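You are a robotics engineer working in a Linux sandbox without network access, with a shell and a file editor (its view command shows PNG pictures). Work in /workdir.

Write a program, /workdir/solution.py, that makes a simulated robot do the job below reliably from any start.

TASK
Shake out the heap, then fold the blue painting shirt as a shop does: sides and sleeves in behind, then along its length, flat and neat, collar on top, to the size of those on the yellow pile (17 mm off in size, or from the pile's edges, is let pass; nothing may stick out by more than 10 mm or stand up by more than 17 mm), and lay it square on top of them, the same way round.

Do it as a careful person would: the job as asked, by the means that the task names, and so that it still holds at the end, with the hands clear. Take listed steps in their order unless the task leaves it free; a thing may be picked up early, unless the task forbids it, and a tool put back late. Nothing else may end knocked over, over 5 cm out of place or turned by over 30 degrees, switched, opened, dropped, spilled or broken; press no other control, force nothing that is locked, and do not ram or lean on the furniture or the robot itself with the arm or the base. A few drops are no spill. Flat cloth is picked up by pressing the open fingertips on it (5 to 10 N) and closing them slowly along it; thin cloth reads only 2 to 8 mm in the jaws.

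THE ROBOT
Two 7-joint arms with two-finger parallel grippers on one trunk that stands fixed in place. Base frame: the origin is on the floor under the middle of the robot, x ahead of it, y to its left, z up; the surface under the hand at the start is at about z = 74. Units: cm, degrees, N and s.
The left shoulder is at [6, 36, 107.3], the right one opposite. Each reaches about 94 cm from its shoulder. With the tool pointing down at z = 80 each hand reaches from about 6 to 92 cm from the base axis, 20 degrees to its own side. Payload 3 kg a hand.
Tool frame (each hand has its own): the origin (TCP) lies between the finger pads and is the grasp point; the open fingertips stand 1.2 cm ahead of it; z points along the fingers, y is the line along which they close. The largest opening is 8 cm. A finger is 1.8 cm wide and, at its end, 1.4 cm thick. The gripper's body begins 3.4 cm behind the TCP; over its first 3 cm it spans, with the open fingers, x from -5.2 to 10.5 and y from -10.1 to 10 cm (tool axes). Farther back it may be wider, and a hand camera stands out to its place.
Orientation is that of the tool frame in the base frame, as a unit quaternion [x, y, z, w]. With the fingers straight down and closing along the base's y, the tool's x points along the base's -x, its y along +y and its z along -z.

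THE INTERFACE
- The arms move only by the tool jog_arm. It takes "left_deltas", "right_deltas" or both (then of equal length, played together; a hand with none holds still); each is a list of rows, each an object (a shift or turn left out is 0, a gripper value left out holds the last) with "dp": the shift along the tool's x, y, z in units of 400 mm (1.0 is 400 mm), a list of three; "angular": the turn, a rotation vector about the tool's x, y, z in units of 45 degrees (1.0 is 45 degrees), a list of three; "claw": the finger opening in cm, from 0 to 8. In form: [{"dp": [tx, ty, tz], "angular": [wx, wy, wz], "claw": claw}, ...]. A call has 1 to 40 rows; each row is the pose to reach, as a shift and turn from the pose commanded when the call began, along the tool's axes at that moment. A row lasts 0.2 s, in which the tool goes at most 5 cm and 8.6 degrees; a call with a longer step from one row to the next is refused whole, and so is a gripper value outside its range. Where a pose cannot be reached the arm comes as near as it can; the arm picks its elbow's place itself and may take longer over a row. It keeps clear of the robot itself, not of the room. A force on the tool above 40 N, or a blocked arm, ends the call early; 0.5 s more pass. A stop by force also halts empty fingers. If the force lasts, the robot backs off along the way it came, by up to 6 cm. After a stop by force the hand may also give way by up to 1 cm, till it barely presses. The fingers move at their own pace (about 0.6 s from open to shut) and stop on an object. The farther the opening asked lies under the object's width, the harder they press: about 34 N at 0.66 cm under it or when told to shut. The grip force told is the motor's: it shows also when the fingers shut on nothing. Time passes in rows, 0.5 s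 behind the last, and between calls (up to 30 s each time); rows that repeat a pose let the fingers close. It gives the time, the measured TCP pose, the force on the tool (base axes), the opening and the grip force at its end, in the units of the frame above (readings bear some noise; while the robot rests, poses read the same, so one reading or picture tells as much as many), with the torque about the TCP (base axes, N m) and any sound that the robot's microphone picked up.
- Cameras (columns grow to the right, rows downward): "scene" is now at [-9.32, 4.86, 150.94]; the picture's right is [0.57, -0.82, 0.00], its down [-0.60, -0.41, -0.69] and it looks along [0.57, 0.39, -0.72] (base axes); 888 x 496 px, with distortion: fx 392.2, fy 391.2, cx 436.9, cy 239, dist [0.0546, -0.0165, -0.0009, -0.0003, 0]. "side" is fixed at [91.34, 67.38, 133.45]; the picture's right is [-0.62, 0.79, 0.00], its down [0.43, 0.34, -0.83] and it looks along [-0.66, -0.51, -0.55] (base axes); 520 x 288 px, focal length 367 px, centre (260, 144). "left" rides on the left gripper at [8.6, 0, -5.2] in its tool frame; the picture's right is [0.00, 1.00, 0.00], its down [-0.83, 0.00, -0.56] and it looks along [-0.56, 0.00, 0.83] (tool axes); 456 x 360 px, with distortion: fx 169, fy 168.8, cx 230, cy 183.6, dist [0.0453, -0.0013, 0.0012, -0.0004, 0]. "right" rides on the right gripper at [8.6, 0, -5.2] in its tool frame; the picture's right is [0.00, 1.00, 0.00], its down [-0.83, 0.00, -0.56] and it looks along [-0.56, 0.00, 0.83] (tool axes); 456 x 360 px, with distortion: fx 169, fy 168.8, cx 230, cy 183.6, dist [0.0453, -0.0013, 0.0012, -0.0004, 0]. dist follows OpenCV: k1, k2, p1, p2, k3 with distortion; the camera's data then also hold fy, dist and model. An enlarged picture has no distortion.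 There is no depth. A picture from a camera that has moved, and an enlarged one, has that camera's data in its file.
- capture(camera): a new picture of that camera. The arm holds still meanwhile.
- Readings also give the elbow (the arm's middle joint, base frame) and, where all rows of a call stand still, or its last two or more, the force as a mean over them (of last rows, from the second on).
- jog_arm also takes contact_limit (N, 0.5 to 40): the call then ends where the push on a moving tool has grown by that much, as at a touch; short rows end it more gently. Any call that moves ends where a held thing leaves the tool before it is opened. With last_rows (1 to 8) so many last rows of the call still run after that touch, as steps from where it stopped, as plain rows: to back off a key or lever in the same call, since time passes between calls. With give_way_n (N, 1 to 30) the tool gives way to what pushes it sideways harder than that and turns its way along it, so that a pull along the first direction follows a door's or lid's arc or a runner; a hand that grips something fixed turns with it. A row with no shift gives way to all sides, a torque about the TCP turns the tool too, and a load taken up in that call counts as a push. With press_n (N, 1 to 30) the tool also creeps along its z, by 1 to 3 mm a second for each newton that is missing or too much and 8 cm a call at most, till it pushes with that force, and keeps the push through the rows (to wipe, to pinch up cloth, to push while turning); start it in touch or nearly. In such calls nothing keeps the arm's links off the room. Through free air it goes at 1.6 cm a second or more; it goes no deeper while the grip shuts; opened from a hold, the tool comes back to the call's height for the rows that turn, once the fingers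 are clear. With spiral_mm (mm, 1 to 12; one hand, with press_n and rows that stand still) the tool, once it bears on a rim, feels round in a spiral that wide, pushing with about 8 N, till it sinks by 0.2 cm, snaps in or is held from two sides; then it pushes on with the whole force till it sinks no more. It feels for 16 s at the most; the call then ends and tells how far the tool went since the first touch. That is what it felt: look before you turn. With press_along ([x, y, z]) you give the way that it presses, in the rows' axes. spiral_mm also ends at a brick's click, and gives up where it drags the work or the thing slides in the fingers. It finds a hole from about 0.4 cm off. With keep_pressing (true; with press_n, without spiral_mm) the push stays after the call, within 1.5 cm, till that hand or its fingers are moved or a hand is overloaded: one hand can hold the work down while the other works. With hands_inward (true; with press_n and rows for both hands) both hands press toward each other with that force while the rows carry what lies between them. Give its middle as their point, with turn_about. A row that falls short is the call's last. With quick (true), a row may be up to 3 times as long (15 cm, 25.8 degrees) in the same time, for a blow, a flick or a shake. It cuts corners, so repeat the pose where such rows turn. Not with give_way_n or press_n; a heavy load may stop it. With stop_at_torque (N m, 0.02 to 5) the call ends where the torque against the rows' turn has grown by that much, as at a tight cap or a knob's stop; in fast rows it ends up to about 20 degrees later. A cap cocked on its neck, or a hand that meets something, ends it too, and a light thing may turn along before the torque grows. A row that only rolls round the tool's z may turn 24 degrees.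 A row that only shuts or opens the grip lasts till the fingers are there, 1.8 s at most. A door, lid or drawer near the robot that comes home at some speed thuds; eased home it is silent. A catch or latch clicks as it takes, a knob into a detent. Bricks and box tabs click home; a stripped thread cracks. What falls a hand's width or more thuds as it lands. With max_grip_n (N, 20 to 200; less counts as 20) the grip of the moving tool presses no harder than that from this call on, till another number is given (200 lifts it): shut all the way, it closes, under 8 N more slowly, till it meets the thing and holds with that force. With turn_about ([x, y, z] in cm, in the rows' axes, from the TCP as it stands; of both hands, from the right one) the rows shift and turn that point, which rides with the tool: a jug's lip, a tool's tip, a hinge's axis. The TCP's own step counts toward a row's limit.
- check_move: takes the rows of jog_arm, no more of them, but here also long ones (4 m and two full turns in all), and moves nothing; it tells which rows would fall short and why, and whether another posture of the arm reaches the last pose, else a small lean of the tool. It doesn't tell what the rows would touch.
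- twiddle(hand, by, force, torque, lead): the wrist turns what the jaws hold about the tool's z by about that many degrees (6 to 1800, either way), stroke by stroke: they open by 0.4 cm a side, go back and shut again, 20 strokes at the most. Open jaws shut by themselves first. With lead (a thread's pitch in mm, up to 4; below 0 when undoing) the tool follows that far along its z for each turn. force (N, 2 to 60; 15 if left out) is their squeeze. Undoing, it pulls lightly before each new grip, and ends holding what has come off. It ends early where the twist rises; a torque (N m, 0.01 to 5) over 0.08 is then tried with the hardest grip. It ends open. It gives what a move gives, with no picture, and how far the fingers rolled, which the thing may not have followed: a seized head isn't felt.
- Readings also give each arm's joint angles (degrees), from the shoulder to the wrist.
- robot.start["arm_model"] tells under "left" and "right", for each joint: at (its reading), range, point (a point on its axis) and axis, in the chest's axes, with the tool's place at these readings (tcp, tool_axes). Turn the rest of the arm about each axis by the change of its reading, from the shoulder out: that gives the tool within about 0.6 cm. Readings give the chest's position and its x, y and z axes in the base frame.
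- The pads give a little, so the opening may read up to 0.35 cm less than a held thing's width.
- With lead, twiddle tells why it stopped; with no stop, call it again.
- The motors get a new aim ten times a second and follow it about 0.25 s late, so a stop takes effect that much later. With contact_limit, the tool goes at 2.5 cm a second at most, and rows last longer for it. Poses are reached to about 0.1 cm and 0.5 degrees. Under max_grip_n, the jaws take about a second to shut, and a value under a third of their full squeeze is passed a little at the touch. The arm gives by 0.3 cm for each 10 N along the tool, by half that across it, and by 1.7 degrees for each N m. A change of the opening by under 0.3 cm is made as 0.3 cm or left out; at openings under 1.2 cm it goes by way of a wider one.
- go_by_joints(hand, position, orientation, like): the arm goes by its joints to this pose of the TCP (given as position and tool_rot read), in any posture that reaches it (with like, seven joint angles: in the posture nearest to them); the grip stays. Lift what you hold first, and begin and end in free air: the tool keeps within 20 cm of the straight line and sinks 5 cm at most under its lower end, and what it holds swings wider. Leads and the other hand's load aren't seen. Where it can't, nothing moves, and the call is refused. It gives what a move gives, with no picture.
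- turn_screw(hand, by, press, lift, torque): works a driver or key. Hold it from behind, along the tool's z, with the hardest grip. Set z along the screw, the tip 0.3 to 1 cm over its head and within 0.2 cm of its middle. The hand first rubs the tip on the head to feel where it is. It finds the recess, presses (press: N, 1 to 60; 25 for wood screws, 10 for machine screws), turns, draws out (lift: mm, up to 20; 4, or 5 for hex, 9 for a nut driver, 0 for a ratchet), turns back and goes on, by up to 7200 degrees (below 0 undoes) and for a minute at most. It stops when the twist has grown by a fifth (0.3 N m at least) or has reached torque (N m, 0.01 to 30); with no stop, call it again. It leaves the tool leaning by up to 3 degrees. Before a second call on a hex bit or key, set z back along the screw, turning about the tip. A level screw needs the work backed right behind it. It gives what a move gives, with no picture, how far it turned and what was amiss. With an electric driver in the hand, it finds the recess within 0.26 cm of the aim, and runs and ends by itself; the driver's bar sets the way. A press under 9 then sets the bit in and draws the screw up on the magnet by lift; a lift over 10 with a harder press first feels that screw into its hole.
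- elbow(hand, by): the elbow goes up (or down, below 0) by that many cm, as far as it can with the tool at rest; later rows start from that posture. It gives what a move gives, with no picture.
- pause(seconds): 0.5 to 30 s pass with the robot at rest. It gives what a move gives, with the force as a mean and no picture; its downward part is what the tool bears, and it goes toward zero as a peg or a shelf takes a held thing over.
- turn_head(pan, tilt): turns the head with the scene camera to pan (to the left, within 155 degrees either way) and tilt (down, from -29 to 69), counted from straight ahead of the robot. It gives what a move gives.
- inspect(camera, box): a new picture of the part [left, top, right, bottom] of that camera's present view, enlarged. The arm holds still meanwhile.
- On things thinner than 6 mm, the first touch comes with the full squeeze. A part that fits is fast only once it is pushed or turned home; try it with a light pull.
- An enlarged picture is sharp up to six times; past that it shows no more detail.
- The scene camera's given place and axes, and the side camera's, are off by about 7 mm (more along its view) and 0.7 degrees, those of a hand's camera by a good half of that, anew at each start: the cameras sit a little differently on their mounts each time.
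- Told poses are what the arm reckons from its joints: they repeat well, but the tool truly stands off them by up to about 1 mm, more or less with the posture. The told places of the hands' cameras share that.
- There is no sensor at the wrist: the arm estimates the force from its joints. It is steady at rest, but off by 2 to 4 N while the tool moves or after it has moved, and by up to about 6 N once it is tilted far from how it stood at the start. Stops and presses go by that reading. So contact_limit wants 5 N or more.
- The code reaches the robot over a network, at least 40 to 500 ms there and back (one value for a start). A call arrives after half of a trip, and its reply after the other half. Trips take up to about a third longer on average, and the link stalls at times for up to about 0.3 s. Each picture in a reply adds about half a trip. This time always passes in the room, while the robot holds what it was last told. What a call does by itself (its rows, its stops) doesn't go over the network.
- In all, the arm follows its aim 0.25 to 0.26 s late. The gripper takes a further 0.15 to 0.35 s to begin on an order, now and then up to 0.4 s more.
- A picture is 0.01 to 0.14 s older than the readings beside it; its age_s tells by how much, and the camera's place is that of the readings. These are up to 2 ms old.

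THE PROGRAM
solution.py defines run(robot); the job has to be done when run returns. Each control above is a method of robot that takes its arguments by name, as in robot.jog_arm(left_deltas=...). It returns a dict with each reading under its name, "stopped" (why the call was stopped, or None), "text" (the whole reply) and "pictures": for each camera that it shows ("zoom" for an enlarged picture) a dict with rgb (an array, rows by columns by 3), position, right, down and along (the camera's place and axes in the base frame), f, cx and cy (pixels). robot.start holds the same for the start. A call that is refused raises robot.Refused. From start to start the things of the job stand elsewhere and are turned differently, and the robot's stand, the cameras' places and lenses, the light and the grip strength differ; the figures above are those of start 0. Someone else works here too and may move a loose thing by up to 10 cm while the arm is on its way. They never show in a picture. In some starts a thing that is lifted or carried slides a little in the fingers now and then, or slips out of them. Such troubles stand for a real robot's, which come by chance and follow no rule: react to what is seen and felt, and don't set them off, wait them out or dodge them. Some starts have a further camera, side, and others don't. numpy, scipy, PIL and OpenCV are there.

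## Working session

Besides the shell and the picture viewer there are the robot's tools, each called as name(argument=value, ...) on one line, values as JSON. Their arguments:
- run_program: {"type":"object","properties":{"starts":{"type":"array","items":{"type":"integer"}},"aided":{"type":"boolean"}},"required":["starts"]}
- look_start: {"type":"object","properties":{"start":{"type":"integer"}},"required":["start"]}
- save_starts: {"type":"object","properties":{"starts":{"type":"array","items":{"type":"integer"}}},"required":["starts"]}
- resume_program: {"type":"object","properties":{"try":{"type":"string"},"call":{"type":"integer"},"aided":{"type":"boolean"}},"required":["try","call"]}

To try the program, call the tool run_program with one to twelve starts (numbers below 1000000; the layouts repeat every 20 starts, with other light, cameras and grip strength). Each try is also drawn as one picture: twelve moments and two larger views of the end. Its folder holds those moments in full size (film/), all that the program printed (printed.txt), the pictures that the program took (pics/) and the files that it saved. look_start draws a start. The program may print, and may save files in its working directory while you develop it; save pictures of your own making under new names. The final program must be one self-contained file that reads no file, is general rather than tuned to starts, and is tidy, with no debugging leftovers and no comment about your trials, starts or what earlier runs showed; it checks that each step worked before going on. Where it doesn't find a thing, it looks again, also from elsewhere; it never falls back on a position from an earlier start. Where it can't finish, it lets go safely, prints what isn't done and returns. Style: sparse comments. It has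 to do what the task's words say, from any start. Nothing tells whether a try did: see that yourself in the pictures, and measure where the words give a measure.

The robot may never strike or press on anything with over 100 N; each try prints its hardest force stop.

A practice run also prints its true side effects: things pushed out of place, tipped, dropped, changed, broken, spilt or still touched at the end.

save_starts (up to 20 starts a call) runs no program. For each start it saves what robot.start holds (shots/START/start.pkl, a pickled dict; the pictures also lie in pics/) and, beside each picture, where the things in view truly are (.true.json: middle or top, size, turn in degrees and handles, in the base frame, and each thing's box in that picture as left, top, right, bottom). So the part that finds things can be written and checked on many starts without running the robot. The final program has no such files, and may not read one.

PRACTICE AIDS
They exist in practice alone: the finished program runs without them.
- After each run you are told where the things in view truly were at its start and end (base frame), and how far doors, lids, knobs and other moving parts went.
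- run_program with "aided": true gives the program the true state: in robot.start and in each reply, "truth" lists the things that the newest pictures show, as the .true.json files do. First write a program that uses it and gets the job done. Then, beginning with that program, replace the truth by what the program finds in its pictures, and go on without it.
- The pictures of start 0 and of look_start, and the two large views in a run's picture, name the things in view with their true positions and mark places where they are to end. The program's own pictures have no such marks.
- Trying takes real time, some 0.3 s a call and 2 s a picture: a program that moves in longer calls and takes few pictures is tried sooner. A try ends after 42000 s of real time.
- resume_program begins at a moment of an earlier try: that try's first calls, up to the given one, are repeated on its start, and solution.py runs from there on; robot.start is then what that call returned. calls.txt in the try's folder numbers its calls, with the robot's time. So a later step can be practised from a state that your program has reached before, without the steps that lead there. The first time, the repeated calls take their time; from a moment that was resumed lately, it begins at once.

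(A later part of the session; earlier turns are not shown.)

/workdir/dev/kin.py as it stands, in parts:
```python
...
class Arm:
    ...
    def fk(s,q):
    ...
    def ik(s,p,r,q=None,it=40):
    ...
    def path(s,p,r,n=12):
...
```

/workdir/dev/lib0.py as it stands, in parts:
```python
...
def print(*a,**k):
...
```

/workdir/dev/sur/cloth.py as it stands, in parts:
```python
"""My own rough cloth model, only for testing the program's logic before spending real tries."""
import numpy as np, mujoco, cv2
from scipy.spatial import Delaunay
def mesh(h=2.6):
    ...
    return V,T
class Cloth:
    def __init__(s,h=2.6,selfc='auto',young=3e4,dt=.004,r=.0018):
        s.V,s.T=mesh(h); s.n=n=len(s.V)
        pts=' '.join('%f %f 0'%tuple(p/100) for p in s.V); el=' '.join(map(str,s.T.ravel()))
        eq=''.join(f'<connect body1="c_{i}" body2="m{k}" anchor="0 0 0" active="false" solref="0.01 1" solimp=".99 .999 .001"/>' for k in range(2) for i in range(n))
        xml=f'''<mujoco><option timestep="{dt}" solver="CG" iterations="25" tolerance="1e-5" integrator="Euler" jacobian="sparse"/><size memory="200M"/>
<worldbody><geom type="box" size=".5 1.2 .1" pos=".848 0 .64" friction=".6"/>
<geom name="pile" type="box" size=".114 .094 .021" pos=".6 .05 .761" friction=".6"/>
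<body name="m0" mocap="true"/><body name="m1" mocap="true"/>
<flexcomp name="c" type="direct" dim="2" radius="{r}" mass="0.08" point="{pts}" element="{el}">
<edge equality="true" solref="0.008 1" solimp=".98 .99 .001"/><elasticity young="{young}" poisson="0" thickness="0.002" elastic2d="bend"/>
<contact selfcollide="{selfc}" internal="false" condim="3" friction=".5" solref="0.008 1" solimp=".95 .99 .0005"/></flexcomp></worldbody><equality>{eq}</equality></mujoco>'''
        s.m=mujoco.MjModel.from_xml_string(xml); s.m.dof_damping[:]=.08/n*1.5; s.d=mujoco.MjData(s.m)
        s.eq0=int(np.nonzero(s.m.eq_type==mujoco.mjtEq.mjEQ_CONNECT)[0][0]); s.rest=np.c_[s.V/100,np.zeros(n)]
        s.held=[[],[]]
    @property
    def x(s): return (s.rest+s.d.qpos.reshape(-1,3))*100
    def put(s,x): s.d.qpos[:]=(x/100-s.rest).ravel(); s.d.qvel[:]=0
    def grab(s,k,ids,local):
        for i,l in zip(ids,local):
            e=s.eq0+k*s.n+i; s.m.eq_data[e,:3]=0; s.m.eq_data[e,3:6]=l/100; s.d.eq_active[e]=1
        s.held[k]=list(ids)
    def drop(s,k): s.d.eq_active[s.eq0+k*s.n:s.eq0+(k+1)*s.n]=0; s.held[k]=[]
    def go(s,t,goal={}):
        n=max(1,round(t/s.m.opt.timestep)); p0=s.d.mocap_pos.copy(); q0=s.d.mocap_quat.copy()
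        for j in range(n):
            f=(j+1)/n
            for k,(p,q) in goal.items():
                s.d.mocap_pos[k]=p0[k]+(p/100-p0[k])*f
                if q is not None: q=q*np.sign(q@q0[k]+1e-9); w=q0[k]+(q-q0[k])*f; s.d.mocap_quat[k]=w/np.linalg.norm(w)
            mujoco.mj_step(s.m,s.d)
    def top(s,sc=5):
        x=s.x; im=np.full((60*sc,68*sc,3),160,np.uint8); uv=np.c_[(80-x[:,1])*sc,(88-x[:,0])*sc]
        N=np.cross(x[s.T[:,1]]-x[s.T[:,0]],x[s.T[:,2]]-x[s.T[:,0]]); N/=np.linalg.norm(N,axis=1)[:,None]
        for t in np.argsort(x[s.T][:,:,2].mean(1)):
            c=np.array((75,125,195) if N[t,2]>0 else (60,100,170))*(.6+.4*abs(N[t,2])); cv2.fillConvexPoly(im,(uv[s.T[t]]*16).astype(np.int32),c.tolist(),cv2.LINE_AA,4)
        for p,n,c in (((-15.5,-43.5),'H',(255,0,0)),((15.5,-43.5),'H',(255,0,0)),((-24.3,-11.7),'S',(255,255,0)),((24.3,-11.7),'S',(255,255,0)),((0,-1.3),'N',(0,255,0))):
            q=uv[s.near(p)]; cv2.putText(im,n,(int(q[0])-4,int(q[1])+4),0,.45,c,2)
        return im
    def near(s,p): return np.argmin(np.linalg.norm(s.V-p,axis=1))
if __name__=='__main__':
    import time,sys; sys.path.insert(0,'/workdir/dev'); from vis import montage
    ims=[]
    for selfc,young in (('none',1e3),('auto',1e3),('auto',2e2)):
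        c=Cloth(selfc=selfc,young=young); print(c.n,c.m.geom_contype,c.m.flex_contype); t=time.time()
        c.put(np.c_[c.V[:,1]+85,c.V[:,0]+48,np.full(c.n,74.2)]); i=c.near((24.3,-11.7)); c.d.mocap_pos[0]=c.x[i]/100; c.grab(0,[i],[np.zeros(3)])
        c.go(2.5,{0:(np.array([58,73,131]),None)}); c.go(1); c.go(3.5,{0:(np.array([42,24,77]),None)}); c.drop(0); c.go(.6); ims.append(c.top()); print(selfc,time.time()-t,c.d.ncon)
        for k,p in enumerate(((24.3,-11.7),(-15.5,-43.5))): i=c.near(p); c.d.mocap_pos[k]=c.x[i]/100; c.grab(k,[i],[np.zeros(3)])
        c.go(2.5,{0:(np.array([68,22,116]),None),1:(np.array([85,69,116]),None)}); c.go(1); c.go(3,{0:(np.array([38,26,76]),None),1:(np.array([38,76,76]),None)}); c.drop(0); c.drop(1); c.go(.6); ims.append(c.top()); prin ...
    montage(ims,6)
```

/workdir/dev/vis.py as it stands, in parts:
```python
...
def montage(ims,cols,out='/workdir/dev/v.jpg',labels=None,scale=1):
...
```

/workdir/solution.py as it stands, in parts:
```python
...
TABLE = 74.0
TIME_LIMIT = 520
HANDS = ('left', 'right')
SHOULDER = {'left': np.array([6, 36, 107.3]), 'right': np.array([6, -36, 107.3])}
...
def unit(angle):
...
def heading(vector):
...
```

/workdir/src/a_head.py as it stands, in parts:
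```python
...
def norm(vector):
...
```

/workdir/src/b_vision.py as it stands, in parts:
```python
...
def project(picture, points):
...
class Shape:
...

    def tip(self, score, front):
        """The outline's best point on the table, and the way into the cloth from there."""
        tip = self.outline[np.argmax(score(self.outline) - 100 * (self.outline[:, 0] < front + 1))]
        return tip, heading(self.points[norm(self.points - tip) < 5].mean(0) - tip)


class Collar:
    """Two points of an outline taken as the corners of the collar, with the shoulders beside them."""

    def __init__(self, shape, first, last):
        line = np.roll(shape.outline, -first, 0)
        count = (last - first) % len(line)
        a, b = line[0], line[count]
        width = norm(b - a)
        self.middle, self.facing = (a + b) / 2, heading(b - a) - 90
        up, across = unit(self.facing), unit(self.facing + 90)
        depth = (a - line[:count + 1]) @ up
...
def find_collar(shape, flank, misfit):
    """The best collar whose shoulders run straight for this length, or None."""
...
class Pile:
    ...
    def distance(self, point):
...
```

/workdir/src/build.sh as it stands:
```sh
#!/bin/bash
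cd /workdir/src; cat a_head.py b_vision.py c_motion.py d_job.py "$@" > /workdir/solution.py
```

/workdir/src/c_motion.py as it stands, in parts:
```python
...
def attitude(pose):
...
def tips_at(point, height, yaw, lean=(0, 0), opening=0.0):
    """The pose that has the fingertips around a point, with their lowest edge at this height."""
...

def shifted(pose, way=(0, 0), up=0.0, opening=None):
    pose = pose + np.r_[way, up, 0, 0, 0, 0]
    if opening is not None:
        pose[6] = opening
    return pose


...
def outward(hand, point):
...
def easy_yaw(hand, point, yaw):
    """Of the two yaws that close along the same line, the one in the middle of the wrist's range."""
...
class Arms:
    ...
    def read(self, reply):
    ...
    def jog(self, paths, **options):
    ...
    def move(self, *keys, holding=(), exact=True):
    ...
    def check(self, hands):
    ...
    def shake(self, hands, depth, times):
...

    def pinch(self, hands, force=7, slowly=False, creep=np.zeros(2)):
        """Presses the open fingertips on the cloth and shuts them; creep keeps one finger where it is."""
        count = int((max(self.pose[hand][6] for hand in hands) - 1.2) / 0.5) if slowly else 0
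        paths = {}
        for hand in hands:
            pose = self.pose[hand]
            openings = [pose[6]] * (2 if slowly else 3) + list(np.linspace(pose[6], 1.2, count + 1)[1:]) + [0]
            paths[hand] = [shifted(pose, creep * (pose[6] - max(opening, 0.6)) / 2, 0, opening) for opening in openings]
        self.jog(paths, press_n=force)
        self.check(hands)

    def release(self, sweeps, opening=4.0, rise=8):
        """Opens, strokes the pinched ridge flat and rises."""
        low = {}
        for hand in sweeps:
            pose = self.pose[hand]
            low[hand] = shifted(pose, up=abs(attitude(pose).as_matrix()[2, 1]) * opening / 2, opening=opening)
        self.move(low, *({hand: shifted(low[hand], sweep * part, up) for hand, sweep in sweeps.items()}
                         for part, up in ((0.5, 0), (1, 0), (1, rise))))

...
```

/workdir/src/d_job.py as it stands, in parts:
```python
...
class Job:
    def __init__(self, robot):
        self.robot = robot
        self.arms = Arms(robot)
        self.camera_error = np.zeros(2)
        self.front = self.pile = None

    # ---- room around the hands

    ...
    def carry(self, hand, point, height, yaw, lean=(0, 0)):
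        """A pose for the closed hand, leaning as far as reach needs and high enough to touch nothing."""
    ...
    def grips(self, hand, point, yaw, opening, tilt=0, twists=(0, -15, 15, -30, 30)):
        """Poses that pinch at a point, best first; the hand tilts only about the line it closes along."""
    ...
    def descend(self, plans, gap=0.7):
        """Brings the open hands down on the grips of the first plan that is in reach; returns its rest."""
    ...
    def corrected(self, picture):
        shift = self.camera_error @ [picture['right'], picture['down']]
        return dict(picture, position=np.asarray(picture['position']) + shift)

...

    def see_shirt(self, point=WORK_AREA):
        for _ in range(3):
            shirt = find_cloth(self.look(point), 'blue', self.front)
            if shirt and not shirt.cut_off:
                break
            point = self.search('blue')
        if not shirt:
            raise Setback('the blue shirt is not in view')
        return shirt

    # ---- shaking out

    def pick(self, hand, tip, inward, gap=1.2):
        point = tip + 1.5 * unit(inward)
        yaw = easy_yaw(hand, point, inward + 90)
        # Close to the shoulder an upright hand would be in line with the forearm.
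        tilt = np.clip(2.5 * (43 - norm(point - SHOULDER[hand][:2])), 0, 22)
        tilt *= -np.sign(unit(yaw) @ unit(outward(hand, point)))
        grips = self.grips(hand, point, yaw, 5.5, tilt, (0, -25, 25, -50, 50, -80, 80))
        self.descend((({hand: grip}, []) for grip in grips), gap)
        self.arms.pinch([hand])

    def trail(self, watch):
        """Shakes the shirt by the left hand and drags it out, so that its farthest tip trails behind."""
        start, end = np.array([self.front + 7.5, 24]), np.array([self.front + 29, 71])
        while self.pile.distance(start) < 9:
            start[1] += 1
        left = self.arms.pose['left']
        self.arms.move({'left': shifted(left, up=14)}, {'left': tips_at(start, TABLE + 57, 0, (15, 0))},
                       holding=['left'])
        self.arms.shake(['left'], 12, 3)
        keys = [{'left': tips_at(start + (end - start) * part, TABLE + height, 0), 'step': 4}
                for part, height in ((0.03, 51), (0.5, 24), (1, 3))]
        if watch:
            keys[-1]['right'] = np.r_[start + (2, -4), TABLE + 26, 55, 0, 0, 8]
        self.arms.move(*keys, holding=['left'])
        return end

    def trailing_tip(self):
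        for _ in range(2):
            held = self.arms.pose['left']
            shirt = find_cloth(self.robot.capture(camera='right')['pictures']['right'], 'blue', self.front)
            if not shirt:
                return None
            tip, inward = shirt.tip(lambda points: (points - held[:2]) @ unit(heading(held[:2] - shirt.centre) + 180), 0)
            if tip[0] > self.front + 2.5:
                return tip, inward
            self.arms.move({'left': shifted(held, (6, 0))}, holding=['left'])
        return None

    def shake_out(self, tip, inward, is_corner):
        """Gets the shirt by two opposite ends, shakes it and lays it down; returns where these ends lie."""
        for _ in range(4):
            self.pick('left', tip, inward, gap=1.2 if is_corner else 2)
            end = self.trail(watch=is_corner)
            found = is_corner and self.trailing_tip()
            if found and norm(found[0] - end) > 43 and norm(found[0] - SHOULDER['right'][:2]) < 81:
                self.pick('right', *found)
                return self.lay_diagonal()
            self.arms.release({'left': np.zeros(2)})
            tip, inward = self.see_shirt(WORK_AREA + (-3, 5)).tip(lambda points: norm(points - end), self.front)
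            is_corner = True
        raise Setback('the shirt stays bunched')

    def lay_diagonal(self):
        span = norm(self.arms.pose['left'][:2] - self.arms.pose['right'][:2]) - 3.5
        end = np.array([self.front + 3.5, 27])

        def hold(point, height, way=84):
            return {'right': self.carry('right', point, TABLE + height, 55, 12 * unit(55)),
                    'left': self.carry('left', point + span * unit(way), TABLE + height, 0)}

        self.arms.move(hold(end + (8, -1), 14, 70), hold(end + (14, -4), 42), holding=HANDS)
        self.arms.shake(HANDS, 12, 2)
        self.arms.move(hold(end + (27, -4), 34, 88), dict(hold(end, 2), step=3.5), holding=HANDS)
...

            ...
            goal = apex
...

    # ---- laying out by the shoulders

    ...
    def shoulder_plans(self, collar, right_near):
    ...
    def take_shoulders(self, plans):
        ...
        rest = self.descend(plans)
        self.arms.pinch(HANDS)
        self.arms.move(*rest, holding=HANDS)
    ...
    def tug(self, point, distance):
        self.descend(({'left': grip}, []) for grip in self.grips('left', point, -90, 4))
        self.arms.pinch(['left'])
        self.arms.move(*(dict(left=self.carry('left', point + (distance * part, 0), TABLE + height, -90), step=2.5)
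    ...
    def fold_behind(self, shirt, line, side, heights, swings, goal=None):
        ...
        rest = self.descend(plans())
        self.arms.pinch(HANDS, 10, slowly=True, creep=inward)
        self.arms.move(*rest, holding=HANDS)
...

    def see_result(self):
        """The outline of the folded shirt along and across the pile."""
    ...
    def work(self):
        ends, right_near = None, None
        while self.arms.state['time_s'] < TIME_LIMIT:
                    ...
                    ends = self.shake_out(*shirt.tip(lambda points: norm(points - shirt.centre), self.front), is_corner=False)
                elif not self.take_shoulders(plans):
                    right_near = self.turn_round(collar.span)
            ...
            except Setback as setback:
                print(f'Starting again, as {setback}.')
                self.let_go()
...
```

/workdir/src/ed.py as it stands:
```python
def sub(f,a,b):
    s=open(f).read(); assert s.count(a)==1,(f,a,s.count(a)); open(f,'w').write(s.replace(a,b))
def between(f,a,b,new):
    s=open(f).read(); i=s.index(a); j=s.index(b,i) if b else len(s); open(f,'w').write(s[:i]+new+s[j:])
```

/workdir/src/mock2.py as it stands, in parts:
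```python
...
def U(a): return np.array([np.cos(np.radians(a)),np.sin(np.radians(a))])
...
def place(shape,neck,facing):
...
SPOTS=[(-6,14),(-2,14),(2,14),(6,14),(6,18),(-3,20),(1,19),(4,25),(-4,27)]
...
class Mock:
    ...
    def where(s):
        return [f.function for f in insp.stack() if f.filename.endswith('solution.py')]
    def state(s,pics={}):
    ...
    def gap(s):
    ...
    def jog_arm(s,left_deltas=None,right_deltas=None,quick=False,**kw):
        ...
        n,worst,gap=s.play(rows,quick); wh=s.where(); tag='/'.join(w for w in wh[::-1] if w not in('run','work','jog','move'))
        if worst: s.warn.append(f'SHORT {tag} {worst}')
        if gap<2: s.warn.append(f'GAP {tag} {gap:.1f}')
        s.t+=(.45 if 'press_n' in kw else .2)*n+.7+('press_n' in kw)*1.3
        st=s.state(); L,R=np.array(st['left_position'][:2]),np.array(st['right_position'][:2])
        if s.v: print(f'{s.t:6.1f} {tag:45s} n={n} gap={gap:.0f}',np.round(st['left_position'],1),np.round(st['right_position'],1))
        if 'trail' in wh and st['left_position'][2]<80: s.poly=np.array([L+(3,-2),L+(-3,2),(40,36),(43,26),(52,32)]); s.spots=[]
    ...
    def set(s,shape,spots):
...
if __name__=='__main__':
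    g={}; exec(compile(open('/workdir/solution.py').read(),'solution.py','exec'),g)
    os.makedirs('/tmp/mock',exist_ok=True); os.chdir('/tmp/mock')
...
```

```bash
cd /workdir/dev/sur; python3 - <<'E'
s=open('cloth.py').read()
i=s.index('class Cloth'); j=s.index('    def top')
new='''class Cloth:
    """Projective dynamics, one ply, no self-contact; cm, s, unit vertex mass."""
    def __init__(s,h=2.0,bend=1500,dt=.01,front=34.8):
        s.V,s.T=V,T=mesh(h); s.n=n=len(V); s.dt=dt; s.front=front; s.pile=None
        E={}
        for t in T:
            for k in range(3): E.setdefault(tuple(sorted((t[k],t[(k+1)%3]))),[]).append(t[(k+2)%3])
        s.E=np.array(list(E)); s.L=np.linalg.norm(V[s.E[:,0]]-V[s.E[:,1]],axis=1); m=len(s.E)
        s.D=sp.csr_matrix((np.tile([1.,-1],m),(np.repeat(np.arange(m),2),s.E.ravel())),(m,n)); s.DT=s.D.T.tocsr()
        Q=np.zeros((n,n)); cr=lambda a,b:abs(a[0]*b[1]-a[1]*b[0]); cot=lambda a,b:a@b/cr(a,b)
        for (a,b),o in E.items():
            if len(o)<2: continue
            c,d=o; e0,e1,e2,e3,e4=V[b]-V[a],V[c]-V[a],V[d]-V[a],V[c]-V[b],V[d]-V[b]
            c1,c2,c3,c4=cot(e0,e1),cot(e0,e2),cot(-e0,e3),cot(-e0,e4); K=np.array([c3+c4,c1+c2,-c1-c3,-c2-c4])
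            Q[np.ix_([a,b,c,d],[a,b,c,d])]+=np.outer(K,K)*3/((cr(e0,e1)+cr(e0,e2))/2)
        s.k=2.5e5*dt*dt; s.A=np.eye(n)+s.k*(s.DT@s.D).toarray()+dt*dt*bend/(h*h*.87)*Q/3; s.C=sp.csr_matrix(s.A-np.eye(n))
        s.x=np.c_[V,np.zeros(n)]; s.v=np.zeros((n,3)); s.held={}; s.pose={}; s.force={}; s.factor(); s.r=np.zeros((n,3))
    def factor(s):
        s.w=np.zeros(s.n)
        for ids,_ in s.held.values(): s.w[ids]=4*s.k
        s.Ai=np.linalg.inv(s.A+np.diag(s.w))
    def put(s,x): s.x=np.array(x,float); s.v[:]=0
    def grab(s,k,ids,local,pose): s.held[k]=(np.array(ids),np.array(local,float)); s.pose[k]=pose; s.factor()
    def drop(s,k): s.held.pop(k,None); s.factor()
    def floor(s,x):
        z=np.where(x[:,0]>s.front,74.15,0.)
        edge=(x[:,0]>s.front-1.5)&(x[:,0]<=s.front); z[edge]=74.15-2*(s.front-x[edge,0])**2
        N=np.zeros((s.n,3)); N[:,2]=1; N[edge,0]=-4*(s.front-x[edge,0])
        if s.pile:
            c,ax=s.pile; l=(x[:,:2]-c)@ax.T; o=np.abs(l)-(11.4,9.4); k=o.argmax(1); d=o.max(1); on=d<1.4
            z[on]=78.35-3*np.clip(d[on],0,9); sl=on&(d>0); N[sl,:2]=3*ax[k[sl]]*np.sign(l[sl,k[sl]])[:,None]
        under=(x[:,2]<z-3)&(x[:,2]<72)&(x[:,0]>s.front-1.5); z=np.where(under,x[:,2]+(x[:,0]-s.front+1.5)*20,z); N[under]=(-20,0,1)
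        q=np.linalg.norm(N,axis=1); return (x[:,2]-z)/q,N/q[:,None]
    def go(s,t,goal={}):
        n=max(1,round(t/s.dt)); p0=dict(s.pose); dt=s.dt; x=s.x
        if not s.held and np.abs(s.v).max()<1.5: return
        for j in range(n):
            f=(j+1)/n; G=np.zeros((s.n,3))
            for k,(ids,l) in s.held.items():
                a=p0[k][0]+l@p0[k][1].T; g=goal.get(k,p0[k]); G[ids]=a+(g[0]+l@g[1].T-a)*f
            y=x+dt*s.v*(1-2.5*dt); y[:,2]-=981*dt*dt; gap,N=s.floor(x); c=np.nonzero((gap<1.2)&(s.w==0))[0]; N=N[c]; gap=np.maximum(gap[c],-.1)
            base=y+s.w[:,None]*G; z=x+dt*s.v; r=s.r[c]
            for it in range(8):
                d=s.D@z; b=base+s.k*(s.DT@(d*(s.L/np.sqrt((d*d).sum(1)+1e-12))[:,None]))
                if len(c):
                    u=z[c]-x[c]; un=(u*N).sum(1); r=r-1.0*(u+gap[:,None]*N); rn=np.maximum((r*N).sum(1),0); rt=r-(r*N).sum(1)[:,None]*N
                    r=rn[:,None]*N+rt*np.minimum(1,.6*rn/(np.sqrt((rt*rt).sum(1))+1e-9))[:,None]; b[c]+=r
                z=s.Ai@b
            if len(c): z[c]-=np.minimum(((z[c]-x[c])*N).sum(1)+gap+.05,0)[:,None]*N
            s.r[:]=0; s.r[c]=r; s.v=(z-x)/dt; x=z
        s.x=x; s.pose.update(goal)
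        s.force={k:(s.w[ids,None]*(x-G)[ids]).sum(0)/dt**2/100*.08/s.n for k,(ids,_) in s.held.items()}
'''
s=s[:i]+new+s[j:s.index("if __name__")]+'''if __name__=='__main__':
    import time,sys; sys.path.insert(0,'/workdir/dev'); from vis import montage
    ims=[]; I=np.eye(3); A=lambda *p:(np.array(p,float),I)
    for bend in (300,1500,6000):
      for a,b in (((24.3,-11.7),(-15.5,-43.5)),((-15.5,-43.5),(13,-5))):
        c=Cloth(bend=bend); t=time.time()
        c.put(np.c_[c.V[:,1]+85,c.V[:,0]+48,np.full(c.n,74.2)]); i=c.near(a); c.grab(0,[i],[[0,0,0]],A(*c.x[i]))
        c.go(2.5,{0:A(58,73,131)}); c.go(1); print(c.force,c.x[:,2].min()); c.go(3.5,{0:A(42,24,77)}); c.drop(0); c.go(.6); ims.append(c.top()); print(c.n,time.time()-t)
        for k,p in enumerate((a,b)): i=c.near(p); c.grab(k,[i],[[0,0,0]],A(*c.x[i]))
        e=np.linalg.norm(np.subtract(a,b))/50
        c.go(2.5,{0:A(68,22,116),1:A(68+17*e,22+47*e,116)}); c.go(1); print(c.force); c.go(3,{0:A(38,26,76),1:A(38,26+50*e,76)}); c.drop(0); c.drop(1); c.go(.6); ims.append(c.top())
    montage(ims,4)
'''
s=s.replace('import numpy as np, mujoco, cv2',"import os; os.environ['OPENBLAS_NUM_THREADS']='1'\nimport numpy as np, cv2, scipy.sparse as sp")
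open('cloth.py','w').write(s)
E
timeout 500 python3 cloth.py
```

```text
{0: array([ 0.00690998,  0.00539529, -0.7951133 ])} 75.9590764477162
437 1.8995563983917236
{0: array([ 0.14807725,  0.40761261, -0.39318346]), 1: array([-0.14506488, -0.4071282 , -0.40131185])}
{0: array([-0.00092667, -0.01804693, -0.79605235])} 76.4771404924169
437 1.856032133102417
{0: array([ 0.15047951,  0.41351117, -0.35691102]), 1: array([-0.14866323, -0.41205288, -0.4305726 ])}
{0: array([ 0.00445197, -0.0017794 , -0.80146121])} 75.8443120174288
437 2.0142271518707275
{0: array([ 0.14042482,  0.39239579, -0.39224426]), 1: array([-0.1438036 , -0.39028242, -0.40214561])}
{0: array([-0.00452402, -0.01729209, -0.79442404])} 76.14493731402399
437 1.9920251369476318
{0: array([ 0.14593969,  0.39299248, -0.35925156]), 1: array([-0.13882688, -0.39204909, -0.43246697])}
{0: array([ 4.83967508e-03,  6.22059918e-04, -7.98400745e-01])} 75.73639470834273
437 1.7688422203063965
{0: array([ 0.1298966 ,  0.34054886, -0.38890791]), 1: array([-0.12838868, -0.36683149, -0.40380235])}
{0: array([-0.00605321, -0.01729542, -0.79557542])} 76.20793339761721
437 1.7480182647705078
{0: array([ 0.15026485,  0.41523842, -0.35286468]), 1: array([-0.14918061, -0.41414144, -0.43461483])}
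```

View /workdir/dev/v.jpg

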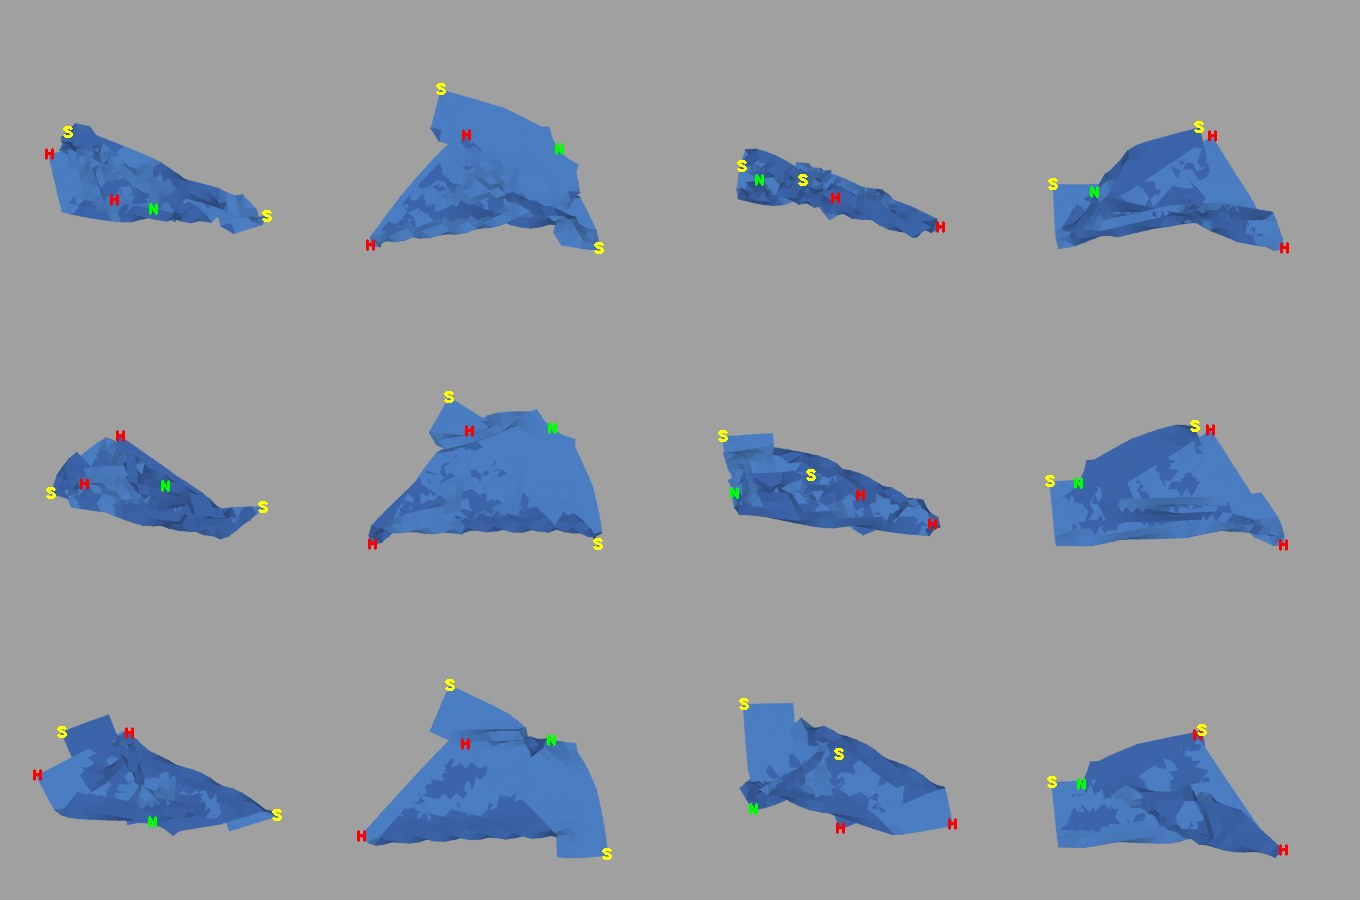

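```bash
cd /workdir/src; sed -i 's/s.k=2.5e5\*dt\*dt/s.k=6e5*dt*dt/; s/for it in range(8):/for it in range(10):/' ../dev/sur/cloth.py
cat > mock3.py <<'E'
"""Closed-loop mock with my rough cloth model: python3 mock3.py flags seeds...  (v verbose, f stop when flat, p pictures)"""
import sys,os; os.environ['OPENBLAS_NUM_THREADS']='1'; sys.path.insert(0,'/workdir/dev/sur')
from cloth import Cloth
from mock2 import *
from vis import montage
import io,contextlib,traceback
cv2.setNumThreads(1)
class Done(BaseException): pass
def where():
    f,n=sys._getframe(1),[]
    while f:
        if f.f_code.co_filename.endswith('solution.py'): n.append(f.f_code.co_name)
        f=f.f_back
    return n
class Phys(Mock):
    def __init__(s,seed,verbose=False,miss=.05):
        Mock.__init__(s,seed%20,verbose=verbose); s.rng=r=np.random.default_rng(seed); s.miss=miss; s.c=c=Cloth(bend=r.choice([500,1000,2000])); s.ims=[]; s.acts=[]
        t=PILES[s.k]; f=t['yaw']+90; c.pile=(np.array(t['centre'][:2]),np.array([U(f),U(f+90)])); I=np.eye(3); a=r.uniform(0,360)
        c.put(np.c_[(c.V+(0,21))@np.array([U(a),U(a+90)])+(58,42),np.full(c.n,125)]); i=r.integers(c.n); c.grab('x',[i],[[0,0,0]],(c.x[i].copy(),I))
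        c.go(1.5,{'x':(np.array([58,42,128.]),I)}); c.go(1)
        for z in range(120,78,-6): c.go(.25,{'x':(np.r_[(58,42)+5*U(z*15),z],I)})
        c.drop('x'); c.go(1)
        s.sp=[]
        for p in SPOTS:
            t=np.argmin(np.linalg.norm(c.V[c.T].mean(1)-(p[0],-p[1]),axis=1)); s.sp.append(t)
    def where(s): return where()
    def pose(s,h): x,R,_,_=s.arm[h].fk(s.arm[h].q); return x,R
    def ground(s,p):
        c,ax=s.c.pile; return 78.2 if (np.abs(ax@(p[:2]-c))<(11.4,9.4)).all() else 74
    def jog_arm(s,left_deltas=None,right_deltas=None,quick=False,press_n=None,contact_limit=None,**kw):
        rows={h:r for h,r in (('left',left_deltas),('right',right_deltas)) if r}; c=s.c; wh=where(); tag='/'.join(w for w in wh[::-1] if w not in('run','work','jog','move','stage'))
        n=len(next(iter(rows.values()))); assert 1<=n<=40 and all(len(r)==n for r in rows.values()),n
        o={h:s.pose(h) for h in rows}; last={h:(np.zeros(3),Rot.identity()) for h in rows}; worst={}; gap=99; stopped=None; f0=dict(c.force); top=0
        if press_n:
            for h in rows:
                x,R=o[h]; low=x[2]-np.abs(R[2])@(.9,s.w[h]/2+1.4,1.2); o[h]=(x+R[:,2]*(low-s.ground(x)-.15)/-R[2,2],R)
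        for i in range(n):
            dt=.2
            for h,r in rows.items():
                a=s.arm[h]; dp=np.array(r[i].get('dp',[0,0,0]))*40; dr=Rot.from_rotvec(np.array(r[i].get('angular',[0,0,0]))*np.pi/4); m=3 if quick else 1
                assert np.linalg.norm(dp-last[h][0])<=5*m and np.degrees((last[h][1].inv()*dr).magnitude())<=8.6*m,(h,i,dp,last[h][0])
                if contact_limit: dt=max(dt,np.linalg.norm(dp-last[h][0])/2.5)
                last[h]=(dp,dr); a.q,e,an=a.ik(o[h][0]+o[h][1]@dp,Rot.from_matrix(o[h][1])*dr,it=25)
                if e>.3 or an>1.5: worst[h]=max(worst.get(h,(0,)),(round(float(e),1),round(float(an),1),i,np.degrees(a.q).round().tolist()))
                if 'claw' in r[i]:
                    w=r[i]['claw']; assert 0<=w<=8; s.w[h]=w
                    if w>1 and h in c.held: c.drop(h)
                    if w==0:
                        x,R=s.pose(h); l=(c.x-x)@R; d=np.hypot(l[:,0],l[:,1]); ids=np.nonzero((d<max(1.35,d.min()+.01))&(d<1.7)&(np.abs(l[:,2])<4))[0]
                        if len(ids) and s.rng.random()>s.miss: c.grab(h,ids,l[ids]*(1,1,0)+(0,0,.7),(x,R)); s.w[h]=.3
                        s.acts.append((h[0],np.round(c.V[ids].mean(0)).astype(int).tolist() if h in c.held else None))
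            c.go(dt,{h:s.pose(h) for h in rows if h in c.held}); s.t+=.45 if press_n else dt
            top=max([top]+[np.linalg.norm(f) for f in c.force.values()])
            if i%3==2 or i==n-1: gap=min(gap,s.gap())
            if contact_limit:
                if any(np.linalg.norm(c.force[h]-f0[h])>contact_limit/3 for h in c.held) or any(not c.held and s.pose(h)[0][2]<s.ground(s.pose(h)[0])+1.3 for h in rows): stopped='touch'; break
        c.go(.7); s.t+=.7+bool(press_n)*1.3
        if worst: s.warn.append(f'SHORT {tag} {worst}')
        if gap<0: s.warn.append(f'GAP {tag} {gap:.1f}')
        if top>5: s.warn.append(f'PULL {tag} {top:.1f}')
        st=s.state(); st['stopped']=stopped
        if tag.split('/')[0] not in s.acts[-4:]+['see_shirt','survey']: s.acts.append(tag.split('/')[0])
        if s.v: print(f'{s.t:6.1f} {tag:45s} n={n} gap={gap:.0f}',np.round(st['left_position'],1),np.round(st['right_position'],1),stopped or '')
        return st
    def shot(s,camera,box=None):
        s.poly=np.array([(0,0),(0,.1),(.1,0)],float); wh=s.where; s.where=lambda:[]; p=Mock.shot(s,camera,box); s.where=wh; c=s.c; im=p['rgb']
        true=dict(p,position=p['position']+(s.err[0]*p['right']+s.err[1]*p['down'])*(camera in s.arm)); uv=(project(true,c.x)*16).astype(np.int32)
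        for t in c.T: cv2.fillConvexPoly(im,uv[t],(75,125,195),cv2.LINE_8,4)
        for t in s.sp:
            X=c.x[c.T[t]]
            if np.cross(X[1]-X[0],X[2]-X[0])@(p['position']-X[0])>0: cv2.fillConvexPoly(im,uv[c.T[t]],(230,220,100),cv2.LINE_8,4)
        if {'see_shirt','see_result'}&set(where()):
            s.ims.append((c.top(4),f'{s.t:.0f}')); s.acts.append(f'|{len(s.ims)-1}')
        return p
if __name__=='__main__':
    fl=sys.argv[1]; src=open('/workdir/solution.py').read(); ims=[]; labs=[]; T=[]
    for k in sys.argv[2:]:
        g={}; exec(compile(src,'solution.py','exec'),g); m=Phys(int(k),'v' in fl); out=io.StringIO()
        if 'f' in fl:
            def stop(*a,**k): raise Done
            g['Job'].fold_behind=stop
        with contextlib.redirect_stdout(sys.stdout if 'v' in fl else out):
            try: g['run'](m)
            except Done: print('flat')
            except Exception: print(traceback.format_exc())
        print('== seed',k,'time',round(m.t),' '.join(a if isinstance(a,str) else f'{a[0]}{a[1]}'.replace(' ','') for a in m.acts).replace('|','\n   ' if 'l' in fl else '|')); T.append(round(m.t))
        print('   ',out.getvalue().replace('Starting again, as ','').replace('\n',' / ')[:1500])
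        if 'w' in fl: [print('   ',w[:200]) for w in m.warn[:12]]
        for j,(im,t) in enumerate(m.ims[:16]): ims.append(im); labs.append(f'{k}:{j} t={t}')
        sys.stdout.flush()
    print('times',T,'mean',np.mean(T))
    if 'p' in fl: montage(ims[:56],7,labels=labs)
E
python3 - <<'E'
from ed import *
between('d_job.py','    # ---- shaking out','    # ---- laying out by the shoulders','''    # ---- shaking out

    def tip_grips(self, hand, shirt, tip):
        """Grips across a tip of the cloth; after a miss they lie deeper and are turned."""
        inward = heading(shirt.points[norm(shirt.points - tip) < 5].mean(0) - tip)
        point = tip + (2.3 + 0.6 * (self.misses % 4)) * unit(inward)
        yaw = easy_yaw(hand, point, inward + 90 + 35 * (self.misses % 2))
        # Close to the shoulder an upright hand would be in line with the forearm.
        tilt = np.clip(2.5 * (43 - norm(point - SHOULDER[hand][:2])), 0, 22)
        tilt *= -np.sign(unit(yaw) @ unit(outward(hand, point)))
        return self.grips(hand, point, yaw, 4, tilt, (0, -25, 25, -50, 50, -80, 80))

    def pinch(self, hands):
        try:
            self.arms.pinch(hands, 9)
        except Setback:
            self.misses += 1
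            raise
        self.misses = 0

    def trail(self, shirt, tip):
        """Shakes the shirt by one tip and drags it out, with that tip ending near the right arm."""
        self.descend((({'left': grip}, []) for grip in self.tip_grips('left', shirt, tip)), gap=1.6)
        self.pinch(['left'])
        start, end = np.array([self.front + 23, 72]), self.near_spot(7, 7)
        self.arms.move({'left': shifted(self.arms.pose['left'], up=20)}, {'left': tips_at(start, TABLE + 56, 0)},
                       holding=['left'])
        self.arms.shake(['left'], 12, 3)
        self.arms.move(*({'left': tips_at(start + (end - start) * part, TABLE + height, 0, (-lean, 0)), 'step': 4}
                         for part, height, lean in ((0.03, 50, 0), (0.5, 23, 5), (1, 2, 16))), holding=['left'])
        self.arms.release({'left': np.zeros(2)})

    def near_spot(self, inset, gap):
        """A place by the table's edge, as near to the right arm as the pile allows."""
        spot = np.array([self.front + inset, 23])
        while min(self.pile.distance(spot + (along, 0)) for along in (0, 6, 12)) < gap:
            spot[1] += 0.5
        return spot

    def ends(self, shirt):
        """The two points of the outline that lie farthest apart, the first in reach of the right hand."""
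        points = shirt.outline[shirt.outline[:, 0] > self.front + 0.5]
        apart = norm(points[:, None] - points) * (norm(points - SHOULDER['right'][:2]) < 82)[:, None]
        apart *= points[:, None, 1] < points[:, 1] - 15
        first, second = np.unravel_index(apart.argmax(), apart.shape)
        return points[first], points[second]

    def spread(self, shirt, ends):
        """Shakes the shirt by two ends, pulled straight, and lays it down; returns where the ends lie."""
        def hold(point, height, way):
            return {'right': self.carry('right', point, TABLE + height, 55, 12 * unit(55)),
                    'left': self.carry('left', point + span * unit(way), TABLE + height, 0)}

        rights, lefts = (self.tip_grips(hand, shirt, end) for hand, end in zip(('right', 'left'), ends))
        self.descend(({'right': right, 'left': left}, []) for right, left in product(rights[:3], lefts[:2]))
        self.pinch(HANDS)
        span = norm(fingertips(self.arms.pose['left']) - fingertips(self.arms.pose['right']))
        way, end = heading(ends[1] - ends[0]), self.near_spot(4, 4)
        self.arms.move(hold(ends[0] + (0, 2), 13, way), hold(end + (16, -2), 43, 80), holding=HANDS)
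        span = self.arms.pull_taut(50)
        self.arms.shake(HANDS, 12, 2)
        self.arms.move(hold(end + (29, -3), 37, 70), dict(hold(end + (12, 0), 13, 84), step=4),
                       dict(hold(end, 2, 90), step=3.5), holding=HANDS)
        self.arms.release({hand: np.zeros(2) for hand in HANDS})
        return np.array([end - (0, 2), end + (0, span + 2)])

    def shake_out(self, shirt, collar, laid):
        """One step toward a shirt that shows its collar; returns where the ends lie if it was laid by two."""
        ends = np.array(self.ends(shirt))
        on_table = shirt.outline[shirt.outline[:, 0] > self.front + 1]
        if collar:
            offset = on_table - collar.middle
            score = np.abs(offset @ unit(collar.facing + 90)) - np.abs(offset @ unit(collar.facing) + 10)
        elif len(laid) > 2 or laid and norm(ends - laid[-1]).max() < 4.5:
            score = np.abs((on_table - ends[0]) @ unit(heading(ends[1] - ends[0]) + 90))
        elif norm(ends[1] - ends[0]) > 33:
            return laid + [self.spread(shirt, ends)]
        else:
            score = norm(on_table - shirt.centre)
        self.trail(shirt, on_table[score.argmax()])
        return []

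''')
sub('d_job.py',"        self.front = self.pile = None\n","        self.front = self.pile = None\n        self.misses = 0\n")
between('b_vision.py','\n    def tip(self, score','\n\nclass Collar','')
sub('c_motion.py','def shifted(','''def fingertips(pose):
    return pose[:2] + 0.9 * attitude(pose).apply([0, 0, 1])[:2]


def shifted(''')
between('c_motion.py','    def pinch(','    def release(','''    def pull_taut(self, most):
        """Moves the left hand away from the right one until the cloth pulls; returns their distance."""
        apart = fingertips(self.pose['left']) - fingertips(self.pose['right'])
        way, start = unit(heading(apart)), self.pose['left']
        path = [shifted(start, way * more) for more in np.arange(0.5, most - norm(apart), 0.5)[:40]]
        if path:
            with suppress(Setback):
                self.jog({'left': path}, contact_limit=5)
        self.check(HANDS)
        return norm(fingertips(self.pose['left']) - fingertips(self.pose['right'])) - 1

    def pinch(self, hands, force, creep=np.zeros(2)):
        """Presses the open fingertips on the cloth and shuts them slowly; creep keeps one finger in place."""
        count = int((max(self.pose[hand][6] for hand in hands) - 1.2) / 0.5)
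        paths = {}
        for hand in hands:
            pose = self.pose[hand]
            openings = [pose[6], *np.linspace(pose[6], 1.2, count + 1), 0]
            paths[hand] = [shifted(pose, creep * (pose[6] - max(opening, 0.6)) / 2, 0, opening) for opening in openings]
        self.jog(paths, press_n=force)
        self.check(hands)

''')
s=open('d_job.py').read().replace(', slowly=True','').replace("self.arms.pinch(HANDS)","self.pinch(HANDS)").replace("self.arms.pinch(['left'])","self.pinch(['left'])"); open('d_job.py','w').write(s)
between('d_job.py','        ends, right_near = None, None','                elif not self.take_shoulders','''        laid, right_near = [], None
        while self.arms.state['time_s'] < TIME_LIMIT:
            try:
                shirt = self.see_shirt()
                collar = find_collar(shirt, 3.7, 7)
                plans = collar and self.shoulder_plans(collar, SHOULDER['right'][:2] if right_near is None else right_near)
                before, laid, right_near = laid, [], None
                if not plans:
                    laid = self.shake_out(shirt, collar, before)
''')
E
./build.sh; time python3 mock3.py fplw 1 2 3 4
```

```text
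== seed 1 time 529 
   0 shake_out l[-11,-5] 
   1 l[8,-41] r[-10,-6] shake_out 
   2 l[21,-11] 
   3 take_shoulders l[-16,-26] r[7,-18] turn_round 
   4 shake_out l[-14,-26] 
   5 lNone r[-11,-30] shake_out let_go 
   6 l[20,-10] r[-11,-30] shake_out 
   7 l[13,-42] 
   8 l[-23,-13] r[13,-42] shake_out 
   9 l[12,-20] 
   10 l[17,-16] shake_out 
   11 l[-17,-26] r[18,-15] 
   12 shake_out l[14,-41] 
   13 l[-22,-12] r[13,-41] shake_out 
   14 l[16,-9] 
   15 l[-12,-39] r[17,-10] shake_out 
   16 l[-21,-12] 
   17 l[15,-37] r[-20,-13] shake_out let_go 
    the left hand has no hold of the cloth. / Not done: the shirt could not be laid out and folded in time. / 
== seed 2 time 546 
   0 shake_out l[-20,-11] 
   1 l[14,-39] r[-20,-13] shake_out 
   2 take_shoulders l[5,-13] r[-11,-4] turn_round 
   3 take_shoulders l[-13,-5] r[0,-27] lay_flat 
   4 let_go 
   5 shake_out l[-10,-6] r[14,-40] 
   6 l[-22,-12] r[12,-42] shake_out 
   7 l[20,-11] 
   8 l[-13,-43] r[19,-11] shake_out 
   9 l[-13,-42] r[20,-11] 
   10 shake_out l[-19,-10] 
   11 l[13,-41] r[-18,-11] shake_out 
   12 take_shoulders l[11,-4] r[-18,-8] turn_round 
   13 take_shoulders l[-11,-4] r[11,-4] lay_flat 
   14 l[0,-1] 
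   15 l[0,-2] lay_flat 
   16 let_go 
   17 shake_out l[22,-12] 
   18 l[-13,-42] r[22,-12] shake_out 
   19 take_shoulders l[-16,-12] r[11,-4] lay_flat 
   20 let_go 
    the shirt does not lie flat. / the shirt does not lie flat. / the shirt does not lie flat. / Not done: the shirt could not be laid out and folded in time. / 
    GAP take_shoulders/descend -0.3
== seed 3 time 526 
   0 shake_out l[10,-43] 
   1 l[-20,-11] r[10,-43] shake_out 
   2 l[22,-11] 
   3 l[-17,-21] r[21,-12] shake_out 
   4 l[-19,-22] r[18,-13] 
   5 shake_out l[15,-41] 
   6 l[-10,-5] r[14,-41] shake_out 
   7 l[-22,-12] r[13,-41] 
   8 shake_out l[-20,-12] 
   9 l[14,-38] r[-20,-12] shake_out 
   10 take_shoulders l[10,-5] r[-11,-4] turn_round 
   11 shake_out lNone r[10,-4] let_go 
   12 shake_out l[-10,-35] r[10,-4] 
   13 l[11,-43] r[8,-4] shake_out 
   14 take_shoulders l[-11,-4] r[10,-3] lay_flat 
   15 lNone let_go 
   16 take_shoulders lNone rNone let_go 
   17 shake_out lNone 
   18 lNone let_go 
   19 shake_out lNone 
    the left hand has no hold of the cloth. / the left hand has no hold of the cloth. / the left hand has no hold of the cloth. / the left hand has no hold of the cloth. / the left hand has no hold of the cloth. / the left hand has no hold of the cloth. / Not done: the shirt could not be laid out and folded in time. / 
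Still running in the background as job /tmp/bash_jobs.1000/07c29b10f527 (pid 6560).
```

View /workdir/dev/v.jpg

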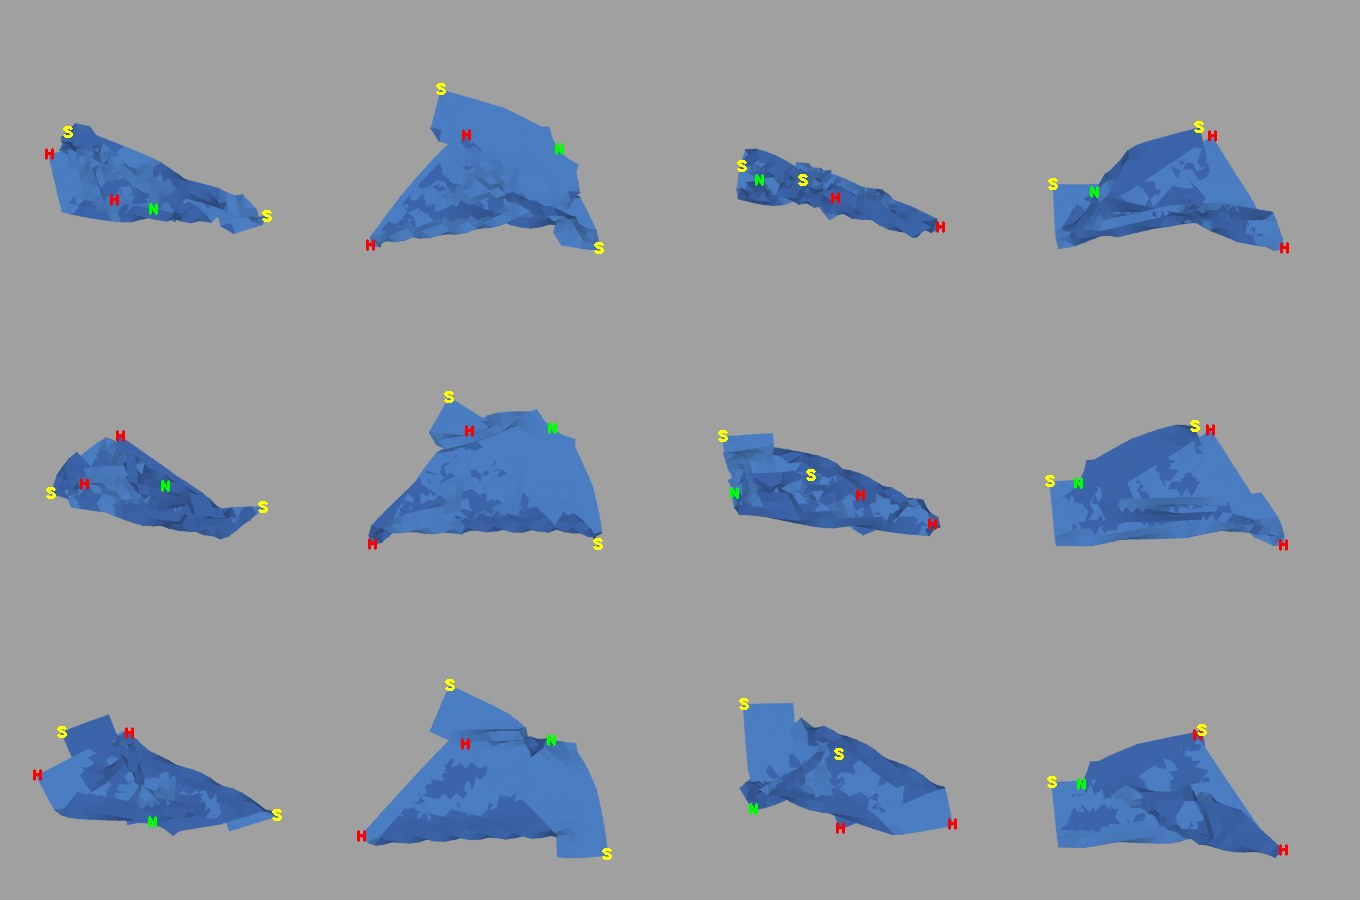

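```bash
tail -n 28 /tmp/bash_jobs.1000/07c29b10f527/stdout; cat /tmp/bash_jobs.1000/07c29b10f527/stderr
```

```text
   6 l[-10,-5] r[14,-41] shake_out 
   7 l[-22,-12] r[13,-41] 
   8 shake_out l[-20,-12] 
   9 l[14,-38] r[-20,-12] shake_out 
   10 take_shoulders l[10,-5] r[-11,-4] turn_round 
   11 shake_out lNone r[10,-4] let_go 
   12 shake_out l[-10,-35] r[10,-4] 
   13 l[11,-43] r[8,-4] shake_out 
   14 take_shoulders l[-11,-4] r[10,-3] lay_flat 
   15 lNone let_go 
   16 take_shoulders lNone rNone let_go 
   17 shake_out lNone 
   18 lNone let_go 
   19 shake_out lNone 
    the left hand has no hold of the cloth. / the left hand has no hold of the cloth. / the left hand has no hold of the cloth. / the left hand has no hold of the cloth. / the left hand has no hold of the cloth. / the left hand has no hold of the cloth. / Not done: the shirt could not be laid out and folded in time. / 
== seed 4 time 270 
   0 shake_out l[-1,-42] 
   1 l[-6,-4] r[-1,-42] shake_out 
   2 l[-8,-3] r[13,-42] 
   3 shake_out l[-22,-12] r[13,-42] 
   4 l[22,-12] shake_out 
   5 l[-12,-39] r[22,-13] 
   6 take_shoulders l[-11,-4] r[11,-4] lay_flat 
   7 l[0,-1] 
   8 l[0,-1] lay_flat 
   9
    flat / 
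times [529, 546, 526, 270] mean 467.75

real	10m29.544s
user	10m27.902s
sys	0m1.468s
```

View /workdir/dev/v.jpg

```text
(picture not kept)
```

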